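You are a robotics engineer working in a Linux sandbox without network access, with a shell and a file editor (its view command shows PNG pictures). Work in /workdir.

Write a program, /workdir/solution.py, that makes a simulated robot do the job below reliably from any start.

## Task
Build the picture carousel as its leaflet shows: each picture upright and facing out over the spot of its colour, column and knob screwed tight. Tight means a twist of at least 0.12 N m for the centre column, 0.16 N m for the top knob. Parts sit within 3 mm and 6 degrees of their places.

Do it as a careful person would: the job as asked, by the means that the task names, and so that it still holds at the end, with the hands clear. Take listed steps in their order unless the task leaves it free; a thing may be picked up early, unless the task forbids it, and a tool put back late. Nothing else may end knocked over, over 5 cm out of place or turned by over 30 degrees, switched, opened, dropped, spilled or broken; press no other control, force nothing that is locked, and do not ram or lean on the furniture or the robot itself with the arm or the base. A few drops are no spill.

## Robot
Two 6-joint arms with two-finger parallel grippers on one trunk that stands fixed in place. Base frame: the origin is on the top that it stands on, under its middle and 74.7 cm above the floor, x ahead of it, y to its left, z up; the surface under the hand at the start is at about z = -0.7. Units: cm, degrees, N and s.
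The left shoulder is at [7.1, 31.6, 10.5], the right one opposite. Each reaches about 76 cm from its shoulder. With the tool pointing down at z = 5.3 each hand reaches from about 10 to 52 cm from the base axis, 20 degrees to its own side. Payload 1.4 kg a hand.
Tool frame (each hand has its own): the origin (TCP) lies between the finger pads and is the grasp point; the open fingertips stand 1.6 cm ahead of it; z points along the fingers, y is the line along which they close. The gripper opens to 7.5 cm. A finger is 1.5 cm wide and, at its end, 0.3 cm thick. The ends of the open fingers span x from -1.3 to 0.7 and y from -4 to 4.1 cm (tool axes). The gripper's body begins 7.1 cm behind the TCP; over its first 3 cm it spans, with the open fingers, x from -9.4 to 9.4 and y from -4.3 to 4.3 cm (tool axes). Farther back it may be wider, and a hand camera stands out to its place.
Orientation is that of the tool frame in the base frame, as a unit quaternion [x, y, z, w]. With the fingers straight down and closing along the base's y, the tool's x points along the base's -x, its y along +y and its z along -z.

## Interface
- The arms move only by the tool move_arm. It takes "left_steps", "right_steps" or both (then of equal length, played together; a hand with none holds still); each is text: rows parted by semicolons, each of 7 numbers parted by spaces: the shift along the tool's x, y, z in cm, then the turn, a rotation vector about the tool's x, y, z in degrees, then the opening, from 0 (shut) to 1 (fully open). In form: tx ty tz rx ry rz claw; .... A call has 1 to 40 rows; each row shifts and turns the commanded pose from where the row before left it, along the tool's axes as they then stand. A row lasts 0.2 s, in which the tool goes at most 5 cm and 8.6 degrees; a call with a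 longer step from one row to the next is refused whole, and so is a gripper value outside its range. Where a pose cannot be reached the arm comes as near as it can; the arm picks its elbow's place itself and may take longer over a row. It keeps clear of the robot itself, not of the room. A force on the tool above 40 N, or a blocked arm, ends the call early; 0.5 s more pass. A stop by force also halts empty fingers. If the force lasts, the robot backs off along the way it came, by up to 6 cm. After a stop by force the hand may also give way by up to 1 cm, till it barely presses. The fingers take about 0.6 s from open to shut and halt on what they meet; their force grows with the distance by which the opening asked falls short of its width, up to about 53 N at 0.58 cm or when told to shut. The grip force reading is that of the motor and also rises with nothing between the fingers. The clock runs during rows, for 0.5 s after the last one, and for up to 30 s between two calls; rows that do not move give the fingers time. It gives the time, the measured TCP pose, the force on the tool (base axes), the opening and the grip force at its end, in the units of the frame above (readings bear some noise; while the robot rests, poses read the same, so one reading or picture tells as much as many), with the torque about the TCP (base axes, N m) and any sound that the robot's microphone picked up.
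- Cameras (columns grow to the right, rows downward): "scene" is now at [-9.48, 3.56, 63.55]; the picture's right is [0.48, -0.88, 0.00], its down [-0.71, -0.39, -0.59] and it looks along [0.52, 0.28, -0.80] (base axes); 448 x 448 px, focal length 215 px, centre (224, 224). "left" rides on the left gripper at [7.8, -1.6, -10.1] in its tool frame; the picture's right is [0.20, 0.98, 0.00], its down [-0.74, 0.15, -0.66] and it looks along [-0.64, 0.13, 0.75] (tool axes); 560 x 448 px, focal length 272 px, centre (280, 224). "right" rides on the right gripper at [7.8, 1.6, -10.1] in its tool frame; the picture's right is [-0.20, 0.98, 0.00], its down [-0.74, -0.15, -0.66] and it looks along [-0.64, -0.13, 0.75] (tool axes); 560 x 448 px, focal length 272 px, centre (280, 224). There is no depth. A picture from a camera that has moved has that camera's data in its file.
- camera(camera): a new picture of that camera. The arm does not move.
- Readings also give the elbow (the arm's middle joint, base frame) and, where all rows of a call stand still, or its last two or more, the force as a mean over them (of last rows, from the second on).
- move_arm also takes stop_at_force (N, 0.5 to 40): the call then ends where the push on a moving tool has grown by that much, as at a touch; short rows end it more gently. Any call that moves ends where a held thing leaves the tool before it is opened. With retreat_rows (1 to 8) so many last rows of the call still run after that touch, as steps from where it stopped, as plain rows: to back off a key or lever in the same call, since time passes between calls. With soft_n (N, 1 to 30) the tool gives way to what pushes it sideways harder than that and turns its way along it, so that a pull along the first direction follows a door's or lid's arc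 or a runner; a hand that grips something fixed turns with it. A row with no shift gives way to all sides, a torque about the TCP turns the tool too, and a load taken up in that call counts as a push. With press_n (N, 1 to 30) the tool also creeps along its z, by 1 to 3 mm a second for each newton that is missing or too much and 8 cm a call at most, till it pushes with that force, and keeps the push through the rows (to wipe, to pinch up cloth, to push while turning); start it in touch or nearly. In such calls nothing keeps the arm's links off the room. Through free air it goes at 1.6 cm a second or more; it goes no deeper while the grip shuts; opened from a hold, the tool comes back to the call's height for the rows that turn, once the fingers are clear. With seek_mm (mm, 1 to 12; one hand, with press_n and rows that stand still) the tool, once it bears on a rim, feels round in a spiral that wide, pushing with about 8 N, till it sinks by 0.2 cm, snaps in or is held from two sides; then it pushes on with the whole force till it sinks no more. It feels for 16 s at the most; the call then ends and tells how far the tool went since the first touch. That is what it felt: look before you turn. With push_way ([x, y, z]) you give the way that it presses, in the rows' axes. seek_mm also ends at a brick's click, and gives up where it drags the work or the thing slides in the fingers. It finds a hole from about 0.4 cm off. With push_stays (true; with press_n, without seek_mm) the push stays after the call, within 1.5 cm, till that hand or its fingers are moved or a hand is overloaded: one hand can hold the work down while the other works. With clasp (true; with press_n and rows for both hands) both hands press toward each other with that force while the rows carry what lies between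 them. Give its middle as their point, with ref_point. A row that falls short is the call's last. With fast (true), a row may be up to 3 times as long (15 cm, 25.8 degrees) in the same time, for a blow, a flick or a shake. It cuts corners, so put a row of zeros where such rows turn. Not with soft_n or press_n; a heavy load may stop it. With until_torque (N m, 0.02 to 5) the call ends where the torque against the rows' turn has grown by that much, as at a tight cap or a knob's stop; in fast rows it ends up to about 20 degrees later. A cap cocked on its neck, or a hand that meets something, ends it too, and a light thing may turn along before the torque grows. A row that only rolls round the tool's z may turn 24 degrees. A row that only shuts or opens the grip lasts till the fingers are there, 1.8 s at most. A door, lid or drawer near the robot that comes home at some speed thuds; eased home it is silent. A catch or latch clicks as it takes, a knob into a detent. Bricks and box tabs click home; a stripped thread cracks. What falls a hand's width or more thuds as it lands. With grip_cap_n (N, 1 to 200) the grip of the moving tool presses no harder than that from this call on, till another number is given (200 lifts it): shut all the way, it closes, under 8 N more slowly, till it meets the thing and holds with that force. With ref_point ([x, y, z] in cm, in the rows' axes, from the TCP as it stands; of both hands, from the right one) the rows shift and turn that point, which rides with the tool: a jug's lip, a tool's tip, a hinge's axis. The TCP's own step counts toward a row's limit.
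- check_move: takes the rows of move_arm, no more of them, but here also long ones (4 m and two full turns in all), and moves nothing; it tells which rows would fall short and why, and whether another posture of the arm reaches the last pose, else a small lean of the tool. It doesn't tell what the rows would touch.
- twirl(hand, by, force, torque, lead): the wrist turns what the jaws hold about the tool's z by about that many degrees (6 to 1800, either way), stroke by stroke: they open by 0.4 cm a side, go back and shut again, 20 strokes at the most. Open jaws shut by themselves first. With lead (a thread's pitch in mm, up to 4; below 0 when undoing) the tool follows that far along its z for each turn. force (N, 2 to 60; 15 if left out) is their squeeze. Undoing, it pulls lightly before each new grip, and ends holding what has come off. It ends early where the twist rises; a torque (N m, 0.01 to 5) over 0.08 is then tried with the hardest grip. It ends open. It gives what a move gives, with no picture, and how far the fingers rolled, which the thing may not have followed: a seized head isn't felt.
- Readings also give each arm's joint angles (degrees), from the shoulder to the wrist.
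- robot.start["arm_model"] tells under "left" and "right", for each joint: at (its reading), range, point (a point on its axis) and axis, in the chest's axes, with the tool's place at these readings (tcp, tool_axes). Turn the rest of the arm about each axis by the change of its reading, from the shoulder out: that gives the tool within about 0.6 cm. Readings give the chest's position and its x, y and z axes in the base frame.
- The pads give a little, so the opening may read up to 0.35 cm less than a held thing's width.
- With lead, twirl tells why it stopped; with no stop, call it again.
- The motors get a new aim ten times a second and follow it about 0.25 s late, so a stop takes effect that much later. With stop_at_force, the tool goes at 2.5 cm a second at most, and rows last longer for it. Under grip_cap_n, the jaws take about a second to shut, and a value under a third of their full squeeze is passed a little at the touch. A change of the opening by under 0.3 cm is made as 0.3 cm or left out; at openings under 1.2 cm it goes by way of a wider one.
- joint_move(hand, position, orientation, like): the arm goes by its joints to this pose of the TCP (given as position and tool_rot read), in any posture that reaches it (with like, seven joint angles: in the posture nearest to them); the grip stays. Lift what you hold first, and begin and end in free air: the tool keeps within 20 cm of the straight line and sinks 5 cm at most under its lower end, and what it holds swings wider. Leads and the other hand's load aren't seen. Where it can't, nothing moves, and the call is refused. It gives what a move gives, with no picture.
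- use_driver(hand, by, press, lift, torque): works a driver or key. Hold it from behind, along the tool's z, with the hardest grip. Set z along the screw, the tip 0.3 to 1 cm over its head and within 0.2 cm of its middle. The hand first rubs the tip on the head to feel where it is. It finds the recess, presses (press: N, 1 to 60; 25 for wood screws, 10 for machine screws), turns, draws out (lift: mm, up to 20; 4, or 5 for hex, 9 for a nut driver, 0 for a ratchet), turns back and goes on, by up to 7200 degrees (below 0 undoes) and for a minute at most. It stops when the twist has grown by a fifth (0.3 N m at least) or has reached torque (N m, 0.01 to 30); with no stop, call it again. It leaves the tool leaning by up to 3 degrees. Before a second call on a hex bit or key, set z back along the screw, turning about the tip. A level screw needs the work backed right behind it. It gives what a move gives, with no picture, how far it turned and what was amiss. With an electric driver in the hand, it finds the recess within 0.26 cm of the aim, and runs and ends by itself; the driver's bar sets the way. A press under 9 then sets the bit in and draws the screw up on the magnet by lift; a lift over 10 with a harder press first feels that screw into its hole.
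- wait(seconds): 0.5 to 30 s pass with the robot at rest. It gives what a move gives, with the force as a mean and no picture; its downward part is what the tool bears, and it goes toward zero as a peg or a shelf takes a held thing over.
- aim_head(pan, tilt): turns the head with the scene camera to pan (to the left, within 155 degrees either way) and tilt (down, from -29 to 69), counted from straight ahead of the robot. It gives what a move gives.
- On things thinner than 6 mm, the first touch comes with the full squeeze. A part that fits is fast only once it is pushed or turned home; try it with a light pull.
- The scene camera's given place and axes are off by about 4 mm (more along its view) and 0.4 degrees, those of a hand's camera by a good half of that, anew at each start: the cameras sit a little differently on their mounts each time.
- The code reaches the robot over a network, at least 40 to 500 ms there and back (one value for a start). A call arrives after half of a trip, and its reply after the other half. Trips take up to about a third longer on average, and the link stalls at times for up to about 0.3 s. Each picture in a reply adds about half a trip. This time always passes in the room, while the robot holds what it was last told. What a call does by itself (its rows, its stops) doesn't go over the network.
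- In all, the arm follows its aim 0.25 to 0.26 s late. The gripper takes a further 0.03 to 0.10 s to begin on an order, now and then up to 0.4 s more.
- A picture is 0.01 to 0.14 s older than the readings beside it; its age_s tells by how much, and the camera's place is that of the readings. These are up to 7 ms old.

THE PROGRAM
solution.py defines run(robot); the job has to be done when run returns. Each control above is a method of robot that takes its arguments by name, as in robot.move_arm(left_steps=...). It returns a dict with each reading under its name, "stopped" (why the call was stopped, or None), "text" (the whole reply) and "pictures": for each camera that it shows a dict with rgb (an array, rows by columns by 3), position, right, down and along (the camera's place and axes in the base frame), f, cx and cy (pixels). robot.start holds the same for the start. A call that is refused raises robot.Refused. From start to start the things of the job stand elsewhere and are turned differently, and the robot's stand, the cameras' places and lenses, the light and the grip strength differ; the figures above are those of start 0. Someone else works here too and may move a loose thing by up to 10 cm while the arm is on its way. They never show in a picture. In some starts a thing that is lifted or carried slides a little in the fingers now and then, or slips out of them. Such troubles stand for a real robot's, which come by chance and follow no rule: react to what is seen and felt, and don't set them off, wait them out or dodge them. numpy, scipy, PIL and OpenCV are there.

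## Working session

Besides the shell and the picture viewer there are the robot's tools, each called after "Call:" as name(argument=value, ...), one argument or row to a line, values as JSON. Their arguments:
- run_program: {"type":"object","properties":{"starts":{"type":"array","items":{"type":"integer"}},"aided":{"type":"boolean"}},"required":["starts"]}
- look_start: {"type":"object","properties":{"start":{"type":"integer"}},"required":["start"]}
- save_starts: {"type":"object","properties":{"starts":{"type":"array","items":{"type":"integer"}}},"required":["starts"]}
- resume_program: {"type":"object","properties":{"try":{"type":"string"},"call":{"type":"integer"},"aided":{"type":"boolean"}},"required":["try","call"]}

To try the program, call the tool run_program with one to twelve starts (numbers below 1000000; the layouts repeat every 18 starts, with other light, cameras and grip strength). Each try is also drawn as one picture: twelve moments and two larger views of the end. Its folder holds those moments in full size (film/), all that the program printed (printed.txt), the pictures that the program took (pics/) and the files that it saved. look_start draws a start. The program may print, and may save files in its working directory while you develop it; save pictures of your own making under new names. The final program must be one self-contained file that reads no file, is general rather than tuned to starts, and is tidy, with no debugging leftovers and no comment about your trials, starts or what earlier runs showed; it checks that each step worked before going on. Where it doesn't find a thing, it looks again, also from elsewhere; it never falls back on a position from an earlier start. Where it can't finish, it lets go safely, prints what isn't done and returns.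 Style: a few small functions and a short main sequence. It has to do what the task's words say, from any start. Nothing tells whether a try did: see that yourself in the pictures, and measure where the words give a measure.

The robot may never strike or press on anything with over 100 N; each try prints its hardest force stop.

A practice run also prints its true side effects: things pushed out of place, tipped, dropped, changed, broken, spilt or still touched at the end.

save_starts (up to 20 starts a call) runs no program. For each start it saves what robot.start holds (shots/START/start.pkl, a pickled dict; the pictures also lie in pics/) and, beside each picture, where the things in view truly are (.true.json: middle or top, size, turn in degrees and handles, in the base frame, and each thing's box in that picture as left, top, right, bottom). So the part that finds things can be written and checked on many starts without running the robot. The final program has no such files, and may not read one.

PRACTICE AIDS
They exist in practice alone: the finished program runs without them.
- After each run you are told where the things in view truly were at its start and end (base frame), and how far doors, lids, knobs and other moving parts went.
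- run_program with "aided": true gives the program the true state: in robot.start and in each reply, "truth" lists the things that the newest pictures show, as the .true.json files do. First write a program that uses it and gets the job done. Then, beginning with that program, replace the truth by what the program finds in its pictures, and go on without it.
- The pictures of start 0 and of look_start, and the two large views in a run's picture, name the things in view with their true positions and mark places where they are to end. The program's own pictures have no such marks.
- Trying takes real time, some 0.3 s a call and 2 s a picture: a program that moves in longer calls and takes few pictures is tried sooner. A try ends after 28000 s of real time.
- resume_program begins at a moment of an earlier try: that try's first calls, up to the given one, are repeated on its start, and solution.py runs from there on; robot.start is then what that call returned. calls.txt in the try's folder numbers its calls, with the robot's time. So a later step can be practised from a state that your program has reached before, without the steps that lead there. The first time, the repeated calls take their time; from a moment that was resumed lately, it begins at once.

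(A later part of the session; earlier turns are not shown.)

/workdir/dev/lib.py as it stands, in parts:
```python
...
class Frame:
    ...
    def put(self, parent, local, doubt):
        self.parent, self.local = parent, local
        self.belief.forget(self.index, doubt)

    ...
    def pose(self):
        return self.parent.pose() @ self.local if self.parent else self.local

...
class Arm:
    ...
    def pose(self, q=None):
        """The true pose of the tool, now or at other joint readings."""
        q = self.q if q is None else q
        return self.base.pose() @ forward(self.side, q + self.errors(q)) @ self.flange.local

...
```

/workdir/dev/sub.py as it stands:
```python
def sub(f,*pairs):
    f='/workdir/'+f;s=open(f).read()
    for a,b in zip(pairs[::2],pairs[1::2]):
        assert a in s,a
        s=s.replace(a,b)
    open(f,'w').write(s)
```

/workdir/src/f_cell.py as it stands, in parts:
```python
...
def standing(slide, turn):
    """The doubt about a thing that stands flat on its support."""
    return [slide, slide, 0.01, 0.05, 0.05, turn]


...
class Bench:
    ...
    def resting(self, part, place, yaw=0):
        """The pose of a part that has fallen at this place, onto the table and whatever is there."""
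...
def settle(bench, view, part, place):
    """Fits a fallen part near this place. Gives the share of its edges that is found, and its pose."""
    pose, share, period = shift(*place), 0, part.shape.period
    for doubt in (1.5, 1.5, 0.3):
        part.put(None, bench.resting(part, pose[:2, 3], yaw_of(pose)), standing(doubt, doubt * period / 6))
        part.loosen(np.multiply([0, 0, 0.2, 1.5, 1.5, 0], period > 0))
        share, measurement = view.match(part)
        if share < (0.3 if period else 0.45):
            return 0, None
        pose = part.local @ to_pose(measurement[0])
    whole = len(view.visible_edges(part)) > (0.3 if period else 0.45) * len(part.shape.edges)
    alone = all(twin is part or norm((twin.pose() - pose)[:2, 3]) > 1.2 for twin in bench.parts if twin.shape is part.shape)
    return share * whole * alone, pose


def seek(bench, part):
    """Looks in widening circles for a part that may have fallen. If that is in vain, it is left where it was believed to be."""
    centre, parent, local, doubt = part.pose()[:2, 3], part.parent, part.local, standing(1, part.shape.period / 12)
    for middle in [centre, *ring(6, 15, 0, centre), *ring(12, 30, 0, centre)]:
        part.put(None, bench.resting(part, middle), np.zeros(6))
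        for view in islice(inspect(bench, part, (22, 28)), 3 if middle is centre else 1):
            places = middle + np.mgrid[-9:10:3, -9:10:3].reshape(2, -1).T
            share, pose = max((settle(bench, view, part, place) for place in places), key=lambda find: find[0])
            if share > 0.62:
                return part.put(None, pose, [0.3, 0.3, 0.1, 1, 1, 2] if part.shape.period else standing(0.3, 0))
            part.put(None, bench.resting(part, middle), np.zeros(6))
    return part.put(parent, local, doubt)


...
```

```bash
cd /workdir; cat src/d_see.py src/e_arm.py; cat dev/go.sh; cat dev/dbg0.py | head -80
```

```text
# ---------------------------------------------------------------- what is believed

class Belief:
    """A Kalman filter over the errors of everything that has signed up with it."""

    def __init__(self):
        self.covariance, self.owners = np.zeros((0, 0)), []

    def sign_up(self, owner, count):
        size = len(self.covariance)
        self.covariance = np.pad(self.covariance, (0, count))
        self.owners.append(owner)
        return np.arange(size, size + count)

    def forget(self, index, doubt):
        self.covariance[index, :] = self.covariance[:, index] = 0
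        self.loosen(index, doubt)

    def loosen(self, index, doubt):
        self.covariance[index, index] += np.square(doubt)

    def update(self, offset, information, jacobian, spread):
        cross = self.covariance @ jacobian.T
        step = cross @ np.linalg.solve(spread, offset)
        shrink = cross @ information @ inv(np.eye(len(offset)) + spread @ information) @ cross.T
        self.covariance -= (shrink + shrink.T) / 2
        for owner in self.owners:
            owner.correct(step[owner.index])


class Frame:
    """An uncertain pose on another frame, on an arm or, without a parent, on the table."""

    def __init__(self, belief, parent, local, doubt):
        self.belief, self.index = belief, belief.sign_up(self, 6)
        self.put(parent, local, doubt)

    def put(self, parent, local, doubt):
        self.parent, self.local = parent, local
        self.belief.forget(self.index, doubt)

    def loosen(self, doubt):
        self.belief.loosen(self.index, doubt)

    def correct(self, step):
        self.local = self.local @ to_pose(step)

    def pose(self):
        return self.parent.pose() @ self.local if self.parent else self.local

    def jacobian(self):
        jacobian = self.parent.jacobian() if self.parent else np.zeros((6, len(self.belief.covariance)))
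        jacobian[:, self.index] = adjoint(self.pose())
        return jacobian


class Part(Frame):
    def __init__(self, belief, name, shape, parent, local, doubt):
        super().__init__(belief, parent, local, doubt)
        self.name, self.shape, self.origin = name, shape, None

    def family(self):
        """This part and all that rests on it."""
        return [self] + [part for child in self.belief.owners if child.parent is self for part in child.family()]

    def solids(self):
        return self.shape.solids @ inv(self.pose())


# ---------------------------------------------------------------- seeing

def moved(pose, edges):
    edges = edges @ pose[:3, :3].T
    edges[:, 0] += pose[:3, 3]
    return edges


def hidden(points, eye, solids):
    """Which points have a solid between themselves and the eye."""
    near = solids[..., :3] @ points.T + solids[..., 3:] + 0.03
    far = (solids[..., :3] @ eye + solids[..., 3])[..., None]
    crossing = near / (near - far + 1e-12)
    enter = np.where(near > far, crossing, 0).max(1, initial=0)
    leave = np.where(near > far, 1, crossing).min(1, initial=1)
    return (enter < leave).any(0)


def sample(image, pixels):
    return cv2.remap(image, pixels.astype(np.float32), None, cv2.INTER_LINEAR)


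class View:
    """One picture, in which parts are found by their edges."""

    def __init__(self, picture, camera, covered):
        self.camera, self.covered, self.rgb = camera, covered, picture["rgb"]
        self.focal, self.centre = picture["f"], np.array([picture["cx"], picture["cy"]]) - 0.5
        smooth = cv2.GaussianBlur(self.rgb.astype(np.float32), (0, 0), 0.6)
        dx, dy = cv2.Scharr(smooth, -1, 1, 0) / 32, cv2.Scharr(smooth, -1, 0, 1) / 32
        grain = 1.5 + 1.5 * np.median(norm(np.hypot(dx, dy), axis=2))
        self.dx, self.dy = dx / grain, dy / grain
        self.evidence = np.array([self.edges_across(angle) for angle in np.arange(8) * np.pi / 8])

    def edges_across(self, angle):
        across = norm(self.dx * float(np.cos(angle)) + self.dy * float(np.sin(angle)), axis=2)
        along = norm(self.dy * float(np.cos(angle)) - self.dx * float(np.sin(angle)), axis=2)
        strength = np.maximum(across - 1.5 * along, 0) ** 2
        evidence = cv2.GaussianBlur(cv2.dilate(strength / (strength + 1), np.ones((3, 3))), (0, 0), 1.3)
        return np.pad(evidence[1:-1, 1:-1], 1, constant_values=0.2)

    def project(self, points):
        return points[..., :2] / np.maximum(points[..., 2:], 0.5) * self.focal + self.centre

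    def trace(self, pose, edges):
        """Pixels of the edge samples, and the directions across them, for a pose before the camera."""
        pixels = self.project(apply(pose, edges[:, 0]))
        along = self.project(apply(pose, edges[:, 0] + 0.01 * edges[:, 1])) - pixels
        return pixels, along[..., ::-1] * [-1, 1]

    def shows(self, points):
        camera = self.camera.pose()
        pixels = self.project(apply(inv(camera), points))
        inside = ((pixels > 4) & (pixels < np.array(self.rgb.shape[1::-1]) - 5)).all(1)
        inside[inside] = ~self.covered(points[inside], self.camera)
        return inside

    def visible_edges(self, part):
        if part.shape is OPEN_FINGERS:
            return part.shape.edges
        edges = np.concatenate([moved(member.pose(), member.shape.edges) for member in part.family()])
        sight = unit(self.camera.pose()[:3, 3] - edges[:, 0])
        facing = (edges[:, 2:] * sight[:, None]).sum(2) > 0
        bend = (edges[:, 2] * edges[:, 3]).sum(1)
        edges = edges[np.where((bend > 0.8) & (bend < 0.9999), facing[:, 0] != facing[:, 1], facing.any(1))]
        return moved(inv(part.pose()), edges[self.shows(edges[:, 0])])

    def motion(self, pose, edges):
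        """How far each sample moves across its edge, in pixels, for a small twist of the part."""
        points, across = apply(pose, edges[:, 0]), unit(self.trace(pose, edges)[1])
        slope = np.c_[across, -(across * points[:, :2]).sum(1) / points[:, 2]] * self.focal / points[:, 2:] @ pose[:3, :3]
        return np.c_[slope, np.radians(np.cross(edges[:, 0], slope))]

    def rate(self, pose, edges, twists):
        poses = shift(*twists[:, :3].T)
        poses[:, :3, :3] = Rotation.from_rotvec(twists[:, 3:], degrees=True).as_matrix()
        pixels, across = self.trace(pose @ poses, edges)
        column, row = np.moveaxis((pixels + 0.5).astype(int).clip(0, np.array(self.rgb.shape[1::-1]) - 1), -1, 0)
        sector = (np.arctan2(across[..., 1], across[..., 0]) * (8 / np.pi) + 8.5).astype(int) % 8
        return self.evidence[sector, row, column].mean(1)

    def search(self, pose, edges, spread):
        """The twist within the doubt that puts most samples near an edge of the picture."""
        random, root = np.random.default_rng(0), np.linalg.cholesky(spread)
        edges = edges[random.permutation(len(edges))[:110]]
        _, sizes, axes = np.linalg.svd(self.motion(pose, edges) @ root / np.sqrt(len(edges)), full_matrices=False)
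        count = int(np.clip(12 * np.prod(np.maximum(1, 1.2 * sizes)), 100, 60000))
        draws = np.r_[np.zeros((1, 6)), random.normal(size=(count, 6)) * np.minimum(1.3, 2 * sizes)]
        for pixels in (2.5, 1.5, 0.8, 0):
            twists = draws @ axes @ root.T
            scores = np.concatenate([self.rate(pose, edges, chunk) for chunk in np.array_split(twists, len(twists) // 2000 + 1)])
            order = np.argsort(0.003 * (draws ** 2).sum(1) - scores)[:3 + count // 300]
            near = np.repeat(draws[order], 25, 0)
            draws = np.r_[draws[order], near + random.normal(size=near.shape) * np.minimum(pixels / (sizes + 1e-9), np.minimum(0.6, sizes))]
        return twists[order[0]]

    def snap(self, pixels, across, span):
        """Distance from each pixel to the best edge across it, and how clear that edge is."""
        steps = np.arange(-span - 1, span + 1.1, 0.5)
        line = pixels[:, None] + across[:, None] * steps[:, None]
        dx, dy, (nx, ny) = sample(self.dx, line), sample(self.dy, line), across.T[:, :, None, None]
        strength, askew = norm(dx * nx + dy * ny, axis=2), norm(dy * nx - dx * ny, axis=2)
        inner = strength[:, 2:-2]
        clear = (inner >= strength[:, 1:-3]) * (inner > strength[:, 3:-1]) * (inner > 1.5 * askew[:, 2:-2]) * inner ** 2 / (inner ** 2 + 1)
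        best = (clear * inner / (inner + 2) * np.exp(-(steps[2:-2] / span) ** 2)).argmax(1)
        rows = np.arange(len(pixels))
        before, peak, after = strength[rows, best], strength[rows, best + 2], strength[rows, best + 4]
        between = np.clip(0.5 * (before - after) / np.minimum(before - 2 * peak + after, -1e-3), -0.6, 0.6)
        return steps[best + 2] + between, clear[rows, best]

    def refine(self, pose, edges, spread, twist):
        """Pulls the samples onto edges. Gives the share that fits, the twist and its information."""
        for span in (4, 3, 2, 2, 1.5):
            trial = pose @ to_pose(twist)
            pixels, across = self.trace(trial, edges)
            gaps, clear = self.snap(pixels, unit(across), span)
            slopes, step = self.motion(trial, edges), np.zeros(6)
            for _ in range(3):
                weights = clear / (1 + ((gaps - slopes @ step) * 3 / span) ** 2)
                information = slopes.T * weights @ slopes / 0.6 ** 2
                step = np.linalg.solve(information + inv(spread), slopes.T * weights @ gaps / 0.6 ** 2 - inv(spread) @ twist)
            twist = to_twist(to_pose(twist) @ to_pose(step))
        return (clear * np.exp(-(gaps - slopes @ step) ** 2 / 1.5)).mean(), twist, information

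    def match(self, part):
        """The share of the part's visible edges that is found, and the measurement that they give."""
        edges = self.visible_edges(part)
        if len(edges) < 8:
            return 0.0, None
        pose = inv(self.camera.pose()) @ part.pose()
        jacobian = adjoint(inv(part.pose())) @ (part.jacobian() - self.camera.jacobian())
        spread = jacobian @ part.belief.covariance @ jacobian.T + np.diag([0.015] * 3 + [0.1] * 3) ** 2
        sight = inv(pose)[:3, 3] - edges[:, 0].mean(0)
        spread[:3, :3] += np.outer(sight, sight) * (0.15 * norm(sight) / self.focal / (0.2 + norm(edges[:, 0, :2].std(0)))) ** 2
        fits = [self.refine(pose, edges, spread, twist) for twist in (np.zeros(6), self.search(pose, edges, spread))]
        share, twist, information = max(fits, key=lambda fit: fit[0] - 0.004 * fit[1] @ inv(spread) @ fit[1])
        return share, (twist, information, jacobian, spread)

    def fit(self, part, least=0.4):
        """Fits the part, and learns from it if at least that share of its edges is found."""
        share, measurement = self.match(part)
        if share >= least:
            part.belief.update(*measurement)
        return share >= least

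    def pixels(self, points):
        return self.project(apply(inv(self.camera.pose()), points))

    def hue(self, points):
        """The hue at those of the points that are in view; not a number if none is."""
        points = points[self.shows(points)]
        if not len(points):
            return np.nan
        red, green, blue = np.median(sample(self.rgb, self.pixels(points)[None])[0], 0)
        return np.degrees(np.arctan2(np.sqrt(3) * (green - blue), 2 * red - green - blue))

    def end_of_colour(self, points):
        """The number of the point in this row at which the colour of its first quarter ends."""
        strip = sample(self.rgb.astype(np.float32), self.pixels(points)[None])[0] + 10
        tone = np.log(strip / np.median(strip[:len(strip) // 4], 0))
        rough = np.cumsum(np.minimum(norm(tone - 0.6 * tone.mean(1, keepdims=True), axis=1), 0.3) - 0.15).argmin()
        change = np.pad(norm(strip[6:] - strip[:-6], axis=1), 3)
        return np.argmax((1 + change) * (abs(np.arange(len(strip)) - rough - 4) < 8))

    def likeness(self, paint, points, size):
        """How well the colour in a patch of that size around each point fits the paint."""
        image = self.rgb.astype(np.float32) + 4
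        pale = image.min(2)
        red, green, blue = np.moveaxis(np.log(image / image[pale >= np.percentile(pale, 97)].mean(0)), 2, 0)
        tone = np.dstack([red - green, blue - green, (red + green + blue) / 3])
        fits = np.exp(-0.5 * (((tone - paint[0]) / paint[1]) ** 2).sum(2)).astype(np.float32)
        blur = size * self.focal / np.median(norm(points - self.camera.pose()[:3, 3], axis=1))
        return sample(cv2.GaussianBlur(fits, (0, 0), blur), self.pixels(points)[None])[0]


# ---------------------------------------------------------------- arms

MOUNTS = {"left": [7.785, -1.565, -10.08, -34.40, -27.93, 74.70], "right": [7.875, 1.667, -10.0, -29.58, -36.23, 96.79]}
LOWEST = np.array([-140, -60, 26, -84, 10, -113])
HIGHEST = np.array([165, 112, 150, 85, 170, 113])
STICTION = np.array([0.5, 1.05, 0.9, 1.0, 0.7, 0.75])
SCATTER = np.array([0.15, 0.25, 0.28, 0.28, 0.13, 0.13])
BACKLASH = np.array([0.22, 0.05, 0.02, 0.05, 0.08, 0.07])
WOBBLE = [0.07, 0.06, 0.06, 0.1, 0.08, 0.1]
DRIFT = [0.04, 0.08, 0.08, 0.1, 0.05, 0.05]
STIFFNESS = np.radians([80, 80, 80, 10, 10, 10])  # N m per degree
FULL_GAP = 7.5
SHOULDER = np.array([0, 1.0, 0, 0, 0, 0])
FINGER_BALLS = np.array([(0.35, 1.3, 0.25), (-0.3, 1.3, 0.25), (0.35, 0.4, 0.35), (-1, 0.4, 0.35), (0.3, -1, 0.5), (-0.9, -1, 0.5),
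                         (-2, -1, 0.5), (0.2, -2.6, 0.8), (-1.5, -2.6, 0.8), (-3.2, -2.6, 0.8), (0, -4.5, 1.2), (-2.5, -4.5, 1.2),
                         (-5, -4.6, 1.2), (0, -6, 1.5), (-3, -6, 1.5), (-6, -6, 1.5), (-8.6, -6.4, 1.5)])  # x, z, radius
HAND_BALLS = np.array([(x, y, -8.2, 2) for x in (-7.6, -4.4, -1.2) for y in (-3, 0, 3)]
                      + [(-4.4, 0, -11, 3.5), (-4.4, 0, -16.6, 4.5), (1, 0, -11.3, 1.6), (4.5, 0, -11.2, 1.9)])


class Arm:
    """One arm: where it is told to be (aim), where it reads (q), and how the truth differs from that."""
    parent = None

    def __init__(self, robot, belief, name):
        self.robot, self.belief, self.name, self.side = robot, belief, name, 1 if name == "left" else -1
        self.base = Frame(belief, None, shift(6, 30 * self.side) @ rot("y", -0.9), [1.3, 0.3, 0.6, 0.3, 0.4, 0.2])
        self.camera = Frame(belief, self, to_pose(MOUNTS[name]), [0.16, 0.16, 0.3, 0.22, 0.22, 0.22])
        self.fingers = Part(belief, "fingers", OPEN_FINGERS, self, np.eye(4), np.zeros(6))
        self.flange = Frame(belief, None, np.eye(4), [0.15, 0.1, 0.2, 0, 0, 0])
        self.grip = Frame(belief, self, np.eye(4), np.zeros(6))
        self.offsets, self.sag, self.wobble = np.zeros(6), np.array([0, 0.05, 0.06, 0.5, 0.7, 0.5]), np.zeros(6)
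        self.index = belief.sign_up(self, 18)
        belief.forget(self.index, [0.3, 0.6, 1.2, 3.5, 0.6, 3.5] + [0, 0.03, 0.08, 0.3, 0.4, 0.4] + WOBBLE)
        self.read(robot.start)
        self.aim, self.opening, self.in_step, self.held = self.q, FULL_GAP, False, None
        self.lag = 0.8 * STICTION

    def read(self, reply):
        pose = shift(*reply[self.name + "_position"])
        pose[:3, :3] = Rotation.from_quat(reply[self.name + "_tool_rot"]).as_matrix()
        self.read_pose(pose)
        self.reply, self.gap = reply, reply[self.name + "_finger_gap"]

    def read_pose(self, pose):
        self.q = inverse(self.side, shift(-6, -30 * self.side) @ pose)

    def correct(self, step):
        self.offsets, self.sag, self.wobble = np.array([self.offsets, self.sag, self.wobble]) + step.reshape(3, 6)

    def errors(self, q):
        play = BACKLASH * np.clip((self.aim - self.q) / 0.4, -1, 1)
        return self.offsets + self.sag * gravity_torques(self.side, q) + self.wobble - play

    def pose(self, q=None):
        """The true pose of the tool, now or at other joint readings."""
        q = self.q if q is None else q
        return self.base.pose() @ forward(self.side, q + self.errors(q)) @ self.flange.local

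    def distance(self, pose):
        return norm((pose - self.base.pose())[:2, 3])

    def bearing(self, point):
        return np.degrees(np.arctan2(*(point - self.base.pose()[:3, 3])[1::-1]))

    def solve(self, pose):
        """The joint readings at which the tool truly has this pose."""
        q = inverse(self.side, inv(self.base.pose()) @ pose @ inv(self.flange.local))
        return q - self.errors(q - self.offsets)

    def jacobian(self):
        twists, jacobian = self.joint_twists(self.q, np.zeros(3)), self.base.jacobian()
        jacobian[:, self.index] = np.c_[twists, twists * gravity_torques(self.side, self.q), twists]
        jacobian[:, self.flange.index] = adjoint(self.pose())
        return jacobian

    def solids(self):
        """The gripper, as it hides things from its camera."""
        half = self.gap / 2
        places = [shift(0, half), shift(0, -half) @ np.diag([1, -1, 1, 1])]
        return np.concatenate([PALM] + [FINGER @ inv(place) for place in places]) @ inv(self.pose())

    def hand_balls(self, q, gap):
        """Centres and radii of balls that cover the hand."""
        x, z, radius = FINGER_BALLS.T
        fingers = [np.c_[x, side * (gap / 2 + radius), z, radius] for side in (-1, 1)]
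        balls = np.concatenate(fingers + [HAND_BALLS, [(8.4, -1.6 * self.side, -11, 2.2)]])
        return apply(self.pose(q), balls[:, :3]), balls[:, 3]

    def limb_balls(self, q):
        """The same for the base, the upper arm (seven balls together), the forearm and the wrist."""
        frames = [self.base.pose() @ frame for frame, _ in links(self.side, q)]
        places = {0: [(0, 0, -7), (0, 0, -2)], 1: [(0, 0, z) for z in (0, 6.5, 13, 19.5, 26)],
                  2: [(x, 0, 6) for x in (2, 8, 14, 19, 24.5)], 3: [(3, 0, 4), (7.4, 0, 5)]}
        return np.concatenate([apply(frames[j], np.array(points)) for j, points in places.items()], -2), np.full(14, 4.6)

    def balls(self):
        return [np.concatenate(both) for both in zip(self.hand_balls(self.q, self.gap), self.limb_balls(self.q))]

    def joint_twists(self, q, point):
        """How each joint moves a point of the tool, and turns the tool, per degree."""
        joints = links(self.side, q + self.errors(q))
        twists = np.array([np.r_[np.radians(np.cross(frame[:3, 3], axis)), axis] for frame, axis in joints]).T
        return adjoint(shift(*-point) @ self.base.pose()) @ twists

    def strain(self, q, point, force, torque=(0, 0, 0)):
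        """How far the aim has to lie beyond the soft joints to exert this force and torque at the point."""
        twists = self.joint_twists(q, point)
        return (np.degrees(twists[:3].T) @ force / 100 + twists[3:].T @ torque) / STIFFNESS

    def picture(self):
        picture = self.robot.camera(camera=self.name)["pictures"][self.name]
        self.read_pose(camera_pose(picture) @ inv(to_pose(MOUNTS[self.name])))
        self.wobble = np.zeros(6)
        self.belief.forget(self.index[12:], WOBBLE)
        return picture

    def rows_to(self, aim, pace):
        """Rows along the straight way of the joints, at this share of the top speed."""
        for count in range(1, 400):
            poses = forward(self.side, np.linspace(self.aim, aim, count + 1))
            steps = np.array([to_twist(step) for step in inv(poses[:-1]) @ poses[1:]])
            if norm(steps[:, :3], axis=1).max() < 4.9 * pace and norm(steps[:, 3:], axis=1).max() < 8.5 * pace:
                break
        self.aim = aim
        return [" ".join(f"{value:.5f}" for value in [*step, self.opening / FULL_GAP]) for step in steps]

    def send(self, aims, pace=1.0):
        """Commands the joints through these aims."""
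        rows = [row for aim in aims for row in self.rows_to(np.clip(aim, LOWEST - 2.5, HIGHEST + 2.5), pace)]
        for first in range(0, len(rows), 40):
            with suppress(self.robot.Refused):
                self.read(self.robot.move_arm(**{self.name + "_steps": ";".join(rows[first:first + 40])}, fast=pace > 1))
                if not self.reply["stopped"] and "out of reach" not in self.reply["text"]:
                    continue
            self.aim, self.in_step = self.q, False
            raise Trouble(f"the {self.name} arm was stopped")

    def get_in_step(self):
        """After a stop or a hard push the robot's own aim is unknown; a move by the joints sets it anew."""
        pose = shift(6, 30 * self.side) @ forward(self.side, self.aim)
        with suppress(self.robot.Refused):
            self.read(self.robot.joint_move(hand=self.name, position=pose[:3, 3].tolist(),
                                            orientation=Rotation.from_matrix(pose[:3, :3]).as_quat().tolist(),
                                            like=np.insert(self.aim, 2, 0).tolist()))
            self.in_step = True

    def move(self, goals, pace=1.0, rest=1):
        """Brings the joint readings through these goals, aiming ahead of them by the joints' friction."""
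        aims, last, lead = [], self.q, self.aim - self.q
        for goal in goals:
            lead = np.where(abs(goal - last) > 0.15, 0.8 * STICTION * np.sign(goal - last), np.clip(lead, -STICTION, STICTION))
            aims, last = aims + [goal + lead], goal
        self.send([self.q + aims[0] - goals[0]] * (pace < 1) + aims + aims[-1:] * rest, pace)

    def steady(self, q):
        """The aim at which elbow and wrist creep least from these angles while other joints move."""
        return np.r_[self.aim[:2], q[2:] + [-0.3, 0.2, 0, 0]]

    def trim(self, goal, joints):
        """Sets these joints finely: each takes a run-up and stops behind its aim by as much as it last did."""
        run_up = np.where(joints, np.minimum(goal - 1.0 - np.maximum(STICTION, self.lag), self.aim), self.steady(goal))
        aim = np.where(joints, goal + self.lag, self.steady(goal))
        self.send([run_up, *np.linspace(run_up, aim, 4), aim], 0.25)
        self.lag += 0.5 * joints * (np.clip(aim - self.q, -STICTION, 2.5 * STICTION) - self.lag)

    def open(self, gap):
        self.opening = gap
        self.send([self.aim, self.aim])


def camera_pose(picture):
    pose = shift(*picture["position"])
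    pose[:3, :3] = Rotation.from_matrix(np.transpose([picture["right"], picture["down"], picture["along"]])).as_matrix()
    return pose


# usage: go.sh e9 FAKESTART|- [RUN/checkpoint]
cd /workdir; sh dev/mk.sh; cat dev/lib.py dev/$1.py > solution.py
if [ -n "$3" ]; then python3 -c "
import zlib,base64;print('CHECK=',base64.b64encode(zlib.compress(open('/workdir/runs/$3.pkl','rb').read())))" >> solution.py; grep "SAVE $(basename $3) " runs/$(dirname $3)/out.txt; fi
if [ "$2" != - ]; then cd /tmp/f; (cat /workdir/solution.py /workdir/dev/fake.py; echo "DBG['log']=0;run(Fake($2))") > f.py; OMP_NUM_THREADS=1 python3 f.py; tail -n ${N:-3} out.txt | cut -c1-200; fi
import pickle,sys,time
np.set_printoptions(precision=2,suppress=True,linewidth=200)
def overlay(view,parts,sc=1.5):
    im=cv2.resize((255*(view.rgb/255.)**.75).astype(np.uint8),None,fx=sc,fy=sc,interpolation=cv2.INTER_CUBIC)
    for p in parts:
        e=view.visible_edges(p)
        for u in view.project(apply(inv(view.camera.pose())@p.pose(),e[:,0])):
            cv2.circle(im,tuple((((u+.5)*sc-.5)*16).round().astype(int).tolist()),14,(0,255,255),-1,cv2.LINE_AA,4)
    return im
class Spy:
    def __init__(s,robot,n=0): s.r=robot;s.n=n;s.start=robot.start;s.Refused=robot.Refused;s.pics=0;s.truth=[];s.t=0
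    def __getattr__(s,k):
        if k.startswith('__'):raise AttributeError(k)
        f=getattr(s.r,k)
        def g(**kw):
            s.n+=1;r=f(**kw);s.t=r.get('time',s.t)
            if r.get('truth'):s.truth=r['truth'];s.watch()
            if k!='camera':
                for l in r['text'].split('\n'):
                    if l and not l.startswith(('time','left_','right_','chest','head')) and 'joints allow' not in l and 'stops so far' not in l:print('\n   !',k,l,end='')
            return r
        return g
    def watch(s):
        for t in s.truth:
            if 'centre' in t and not any(k in t['name'] for k in ('glide','grooved')) and any(k in t['name'] for k in ('carousel','turnt','small','rack','tray','collar','knob','column')) and (t['centre'][2]-t['size'][2]/2<1.5 or 'turnt' in t['name']):
                o=DBG.get(t['name']);n=np.r_[t['centre'],t['yaw'],t['tilt']]
                if o is None or norm((o-n)[:3])>.25 or abs(wrap(o-n)[3:]).max()>3.5:
                    if o is not None and DBG.get('held','?') not in t['name']:print(' MOVED',t['name'].replace('small ',''),fm((n-o)[:3],1),round(wrap(n[3]-o[3])),'tilt',int(n[4]),end='')
                    DBG[t['name']]=n
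    def __reduce__(s): return (int,())
DBG=dict(n=0)
def hook():
    sys.stdout=open('out.txt','w',buffering=1)
    i0,f0,m0=View.__init__,View.fit,View.match
    def init(s,*a):
        i0(s,*a);s.no=DBG['n'];DBG['n']+=1;s.done=[]
    def match(s,p):
        r=m0(s,p);s.last=r;return r
    def fit(s,p,*a):
        ok=f0(s,p,*a);s.done.append(p)
        tw=s.last[1][0] if s.last[1] else np.zeros(6)
        print(f'\n  #{s.no}' if len(s.done)==1 else ',',f'{p.name} {s.last[0]:.2f}{"" if ok else " NO"}',fm(tw,1) if ok and (norm(tw[:3])>.25 or norm(tw[3:])>1.5) else '',end='')
        if ok and s.camera.parent and DBG.get('log',1):
            P=[o for o in p.belief.owners if isinstance(o,Part)];s.good=getattr(s,'good',[])+p.family()
            pickle.dump(dict(png=cv2.imencode('.png',s.rgb)[1],f=s.focal,c=s.centre,C=s.camera.pose(),parts=[(o.name,o.pose(),o.solids(),o in s.good) for o in P],hand=s.camera.parent.solids()),open(f'v{s.no}.pkl','wb'))
        cv2.imwrite(f'o{s.no}.jpg',overlay(s,s.done)[::(1 if s.camera.parent is None else -1),::(1 if s.camera.parent is None else -1),::-1]);return ok
    View.__init__,View.fit,View.match=init,fit,match
    def wrapf(name,after):
        f=globals()[name]
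        def g(*a,**k):
            r=f(*a,**k);after(r,*a,**k);return r
        globals()[name]=g
    wrapf('landing',lambda r,arm,*a:print(f' m{r[1]:.1f}',end=''))
    wrapf('hold',lambda r,arm,p:DBG.update(held=p.name))
    wrapf('let_go',lambda *a,**k:DBG.update(held='?'))
    r0=reach
    def reach2(b,arm,p,g):
        print('\nTAKE',p.name,f't={b.robot.t} call={b.robot.n}',arm.name,'pitch',round(180-tilt_of(g)),arm.solve(p.pose()@g).round().astype(int).tolist(),end='');r0(b,arm,p,g)
    globals()['reach']=reach2
    o0=offer
    def offer2(b,arm,base,mouth,*a):
        DBG.update(b=b,base=base,mouth=mouth);q=o0(b,arm,base,mouth,*a);where('hover',arm);return q
    globals()['offer']=offer2
    for n in ('dip','feel','press'):wrapf(n,lambda r,arm,*a,n=n:where(n,arm))
    wrapf('watch',lambda r,b,arm,base:rel(b,arm.held,base))
    wrapf('mount',lambda r,b,p,base,*a,**k:(rel(b,p,base),print(' DEV',fm(to_twist(inv(DBG['mouth']@shift(0,0,-FITS[p.name][0]))@p.local)),end=''),save(b,f'c{b.robot.n}')))
    wrapf('slot',lambda r,b,p,*a:(rel(b,p,b.turntable),print(' DEV',end=''),save(b,f'c{b.robot.n}')))
    wrapf('post_tops',lambda r,b,v,s,l:print(' GRV' if l<3 else ' SPREAD',fm((r-[[-3.305,0],[3.305,0]]).ravel()),end=''))
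    wrapf('choose',lambda r,b,p,s,d:print(f'\nCOST {plan(b,p,s,d)[0]:.1f}',end='') if DBG.get('log',1)==0 else 0)
    wrapf('get_ready',lambda r,b:save(b,'cal'))
    wrapf('seek',lambda r,b,p:print('\nSEEK',r,fm(p.pose()[:3,3]),end=''))
    wrapf('screw',lambda r,b,p,*a,**k:(rel(b,p,b.turntable),save(b,f'c{b.robot.n}')))
    wrapf('stroke',lambda r,arm,way,f:print(f' s{len(way)}/{f:.0f}/{arm.reply[arm.name+"_contact_force"][2]:.0f}:{r}',end=''))
    wrapf('tell_colours',lambda r,*a:print('\ncolours',[int(x) for x in r.values()],end=''))
    wrapf('turn_table',lambda r,b,d:print('\nTURNED',d,end=''))
    wrapf('height_over',lambda r,p,m:print(' ',fm((inv(m)@p.pose())[:3,3]),end='',sep=''))
    t0=Arm.trim
    def trim(s,goal,j):
        q=s.q.copy();t0(s,goal,j)
        if DBG.get('trim'):print('\n    want',fm(np.where(j,goal-q,0)),'got',fm(s.q-q),'lead',fm(s.aim-s.q),end='')
```

```bash
cd /workdir/dev; python3 - <<'E'
from sub import sub
sub('src/f_cell.py',
"""    return share * whole * alone, pose
""","""    return share * whole * alone, pose if period else bench.resting(part, pose[:2, 3])
""",
"""    centre, parent, local, doubt = part.pose()[:2, 3], part.parent, part.local, standing(1, part.shape.period / 12)
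""","""    centre, parent, local = part.pose()[:2, 3], part.parent, part.local
""",
"""                return part.put(None, pose, [0.3, 0.3, 0.1, 1, 1, 2] if part.shape.period else standing(0.3, 0))
""","""                part.put(None, pose, [0.3, 0.3, 0.1, 1, 1, 2] if part.shape.period else standing(0.3, 0))
                return
""",
"""    return part.put(parent, local, doubt)
""","""    part.put(parent, local, standing(1, part.shape.period / 12))
""")
E
cd /workdir; sh dev/go.sh e13 -; cat dev/fk.sh; cat dev/e13.py; (sh dev/fk.sh 5 | tail -5 | cut -c1-200)
```

```text
# fk.sh START : kinematic dry run of solution.py
mkdir -p /tmp/f$1; cd /tmp/f$1; rm -f *; (cat /workdir/solution.py /workdir/dev/fake.py; echo "DBG['log']=0;run(Fake($1))") > f.py; OMP_NUM_THREADS=1 python3 f.py
echo "$1: $(grep -oE 'TAKE.*pitch [-0-9]*|COST ([6-9]|[0-9][0-9])\.|Try.*|[A-Za-z]*Error.*|Giving.*' out.txt | sed -E 's/ t=[0-9.]+ call=[0-9]+//; s/TAKE (...)[a-z]* (.)[a-z]* pitch /\1.\2/' | cut -c1-80| tr '\n' ' ') arcs $(grep -oE ' s [0-9]+' out.txt | uniq | tr -d '\n')"

job=run
@guarded
def run(robot):job(Spy(robot))
5: gli.r10 gli.r10 gli.r10 tur.l5 col.l10 col.r10 pos.l15 pos.l10 pos.l10 pos.l10 pos.l10 pos.l10 col.l10 col.l10 pic.r18 col.l10 pic.l18 col.l10 pic.l20 col.l10 pic.l25 col.r10 col.r10 pic.r18 col.l1
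```

```bash
cd /workdir; (sh dev/fk.sh 9 | tail -5 | cut -c1-200); sed -n 80,200p dev/dbg0.py; cat dev/s.sh; nproc
```

```text
9: gli.l10 gli.l10 gli.l10 tur.l10 col.l55 col.l15 col.l15 col.l15 pos.l40 col.l15 pos.l50 pos.l50 col.l15 col.l15 pos.l55 col.l15 col.l15 pos.l55 col.l15 pos.l65 col.l15 pic.l22 col.l15 pic.l22 col.l
        if DBG.get('trim'):print('\n    want',fm(np.where(j,goal-q,0)),'got',fm(s.q-q),'lead',fm(s.aim-s.q),end='')
    Arm.trim=trim
    s0=Arm.get_in_step
    def gis(s):
        q=s.q.copy();s0(s)
        if abs(s.q-q).max()>1.2 or not s.in_step:print(' SYNC',s.in_step,fm(s.q-q,1),end='')
    Arm.get_in_step=gis
    wrapf('seen_height',lambda r,*a:print(f' SEEN {r:.2f}',end=''))
    wrapf('put_back',lambda r,*a:print(' PUTBACK',end=''))
    wrapf('is_fast',lambda r,*a:print(' FAST',r,end=''))
    fs=follow_slide
    def fs2(v,p):
        l=p.local;fs(v,p)
        if l is not p.local:print(' SLID',(inv(l)@p.local)[2,3].round(2),end='')
    globals()['follow_slide']=fs2
    wrapf('touch',lambda *a:print(' TOUCH',end=''))
    h0=View.hue
    View.hue=lambda s,p:(h:=h0(s,p),print(f' h{h:.0f}',end=''))[0]
    g0=grip
    def grip2(arm,p,*a,**k):
        T=inv(arm.pose())@p.pose();h=apply(inv(T),pad_of(p))[0,2];arm.held or print(' pad',h.round(2),fm((apply(T,h*UP)[0]-pad_of(p))[:2]),end='')
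        try:return g0(arm,p,*a,**k)
        finally:arm.held or print(' gap',arm.gap,end='')
    globals()['grip']=grip2
def true(b,p):
    c=apply(p.pose(),UP*(10.4 if p.name=='post' else 3 if p.name=='foot' else p.shape.edges[:,0,2].max())/2)[0]
    T=[t for t in b.robot.truth if p.name in t['name'] and 'centre' in t]
    if T:
        t=min(T,key=lambda t:norm(np.array(t['centre'])-c));print('\n   TRUE',p.name,t['centre'],t['yaw'],t['tilt'],t['foot_top_z'],'est',c,round(float(yaw_of(p.pose())),1),round(float(tilt_of(p.pose())),1),end='')
class Pk(pickle.Pickler):
    def persistent_id(s,o):
        if isinstance(o,type) and globals().get(o.__name__) is o and o.__module__==Pk.__module__:return o.__name__
        if isinstance(o,Shape):return [k for k,v in globals().items() if v is o][0]
class Unp(pickle.Unpickler):
    def persistent_load(s,n): return globals()[n]
def save(b,name,*extra):
    print('\nSAVE',name,'call',b.robot.n,'t',b.robot.t)
    with open(name+'.pkl','wb') as f:Pk(f).dump((b,b.robot.n,extra))
def restore(robot,path=None):
    import io,zlib,base64
    b,n,extra=Unp(open(path,'rb') if path else io.BytesIO(zlib.decompress(base64.b64decode(CHECK)))).load();b.robot=robot and Spy(robot,n)
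    for a in b.arms:a.robot=b.robot
    if hasattr(robot,'T') and type(robot).__name__=='Fake':robot.T={a.name:shift(6,30*a.side)@forward(a.side,a.aim) for a in b.arms}
    return b,extra
def guarded(f):
    def run(robot):
        import traceback
        hook()
        try:f(robot)
        except Exception:print(''.join(traceback.format_exc().splitlines(True)[-1:]),file=sys.stdout);traceback.print_exc(file=open('tb.txt','w'))
    return run
def fm(v,d=2):return '('+' '.join(f'{x:.{d}f}'.replace('0.','.') if abs(x)<1 else f'{x:.{d}f}' for x in v)+')'
def where(tag,arm):
    t=to_twist(inv(DBG['base'].pose()@DBG['mouth'])@arm.held.pose())
    print('\n  ' if tag in('hover','press') else '',tag,fm(t[:3]),fm(t[3:],0),'F',round(arm.reply[arm.name+'_contact_force'][2]),end='')
def truth_of(b,p):
    h=dict(post=10.4,foot=3,turntable=4.5).get(p.name,p.shape.edges[:,0,2].max());c=apply(p.pose(),UP*h/2)[0]
    T=[t for t in b.robot.truth if p.name in t['name'] and 'centre' in t and ('rack' in p.name)==('rack' in t['name'])]
    return c,min(T,key=lambda t:norm(np.array(t['centre'])-c),default=None)
def rel(b,p,base):
    (c,t),(c0,t0)=truth_of(b,p),truth_of(b,base)
    t0=DBG[base]=t0 or DBG.get(base)
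    if t and t0 and norm(t['centre']-c)<3:print(' ERR',fm(c-c0-t['centre']+t0['centre']),'z',round(t['centre'][2]-t['size'][2]/2-t0['centre'][2]+t0['size'][2]/2,2),'tilt',t['tilt'],t0['tilt'],end='')
for d in /workdir/runs/$1*; do echo "$(basename $d): $(grep -oE 'TAKE [a-z]+|Trying again.*|Giving.*|The carousel is built|[A-Za-z]*Error.*|Trouble.*|Refused.*| ! .*' $d/out.txt | sed -E 's/TAKE (....)[a-z]*/\1/; s/Trying again, since the/~/' | cut -c1-110 | uniq -c | sed -E 's/^ *1 //; s/^ +//' | tr '\n' ' ')"; done
2
```

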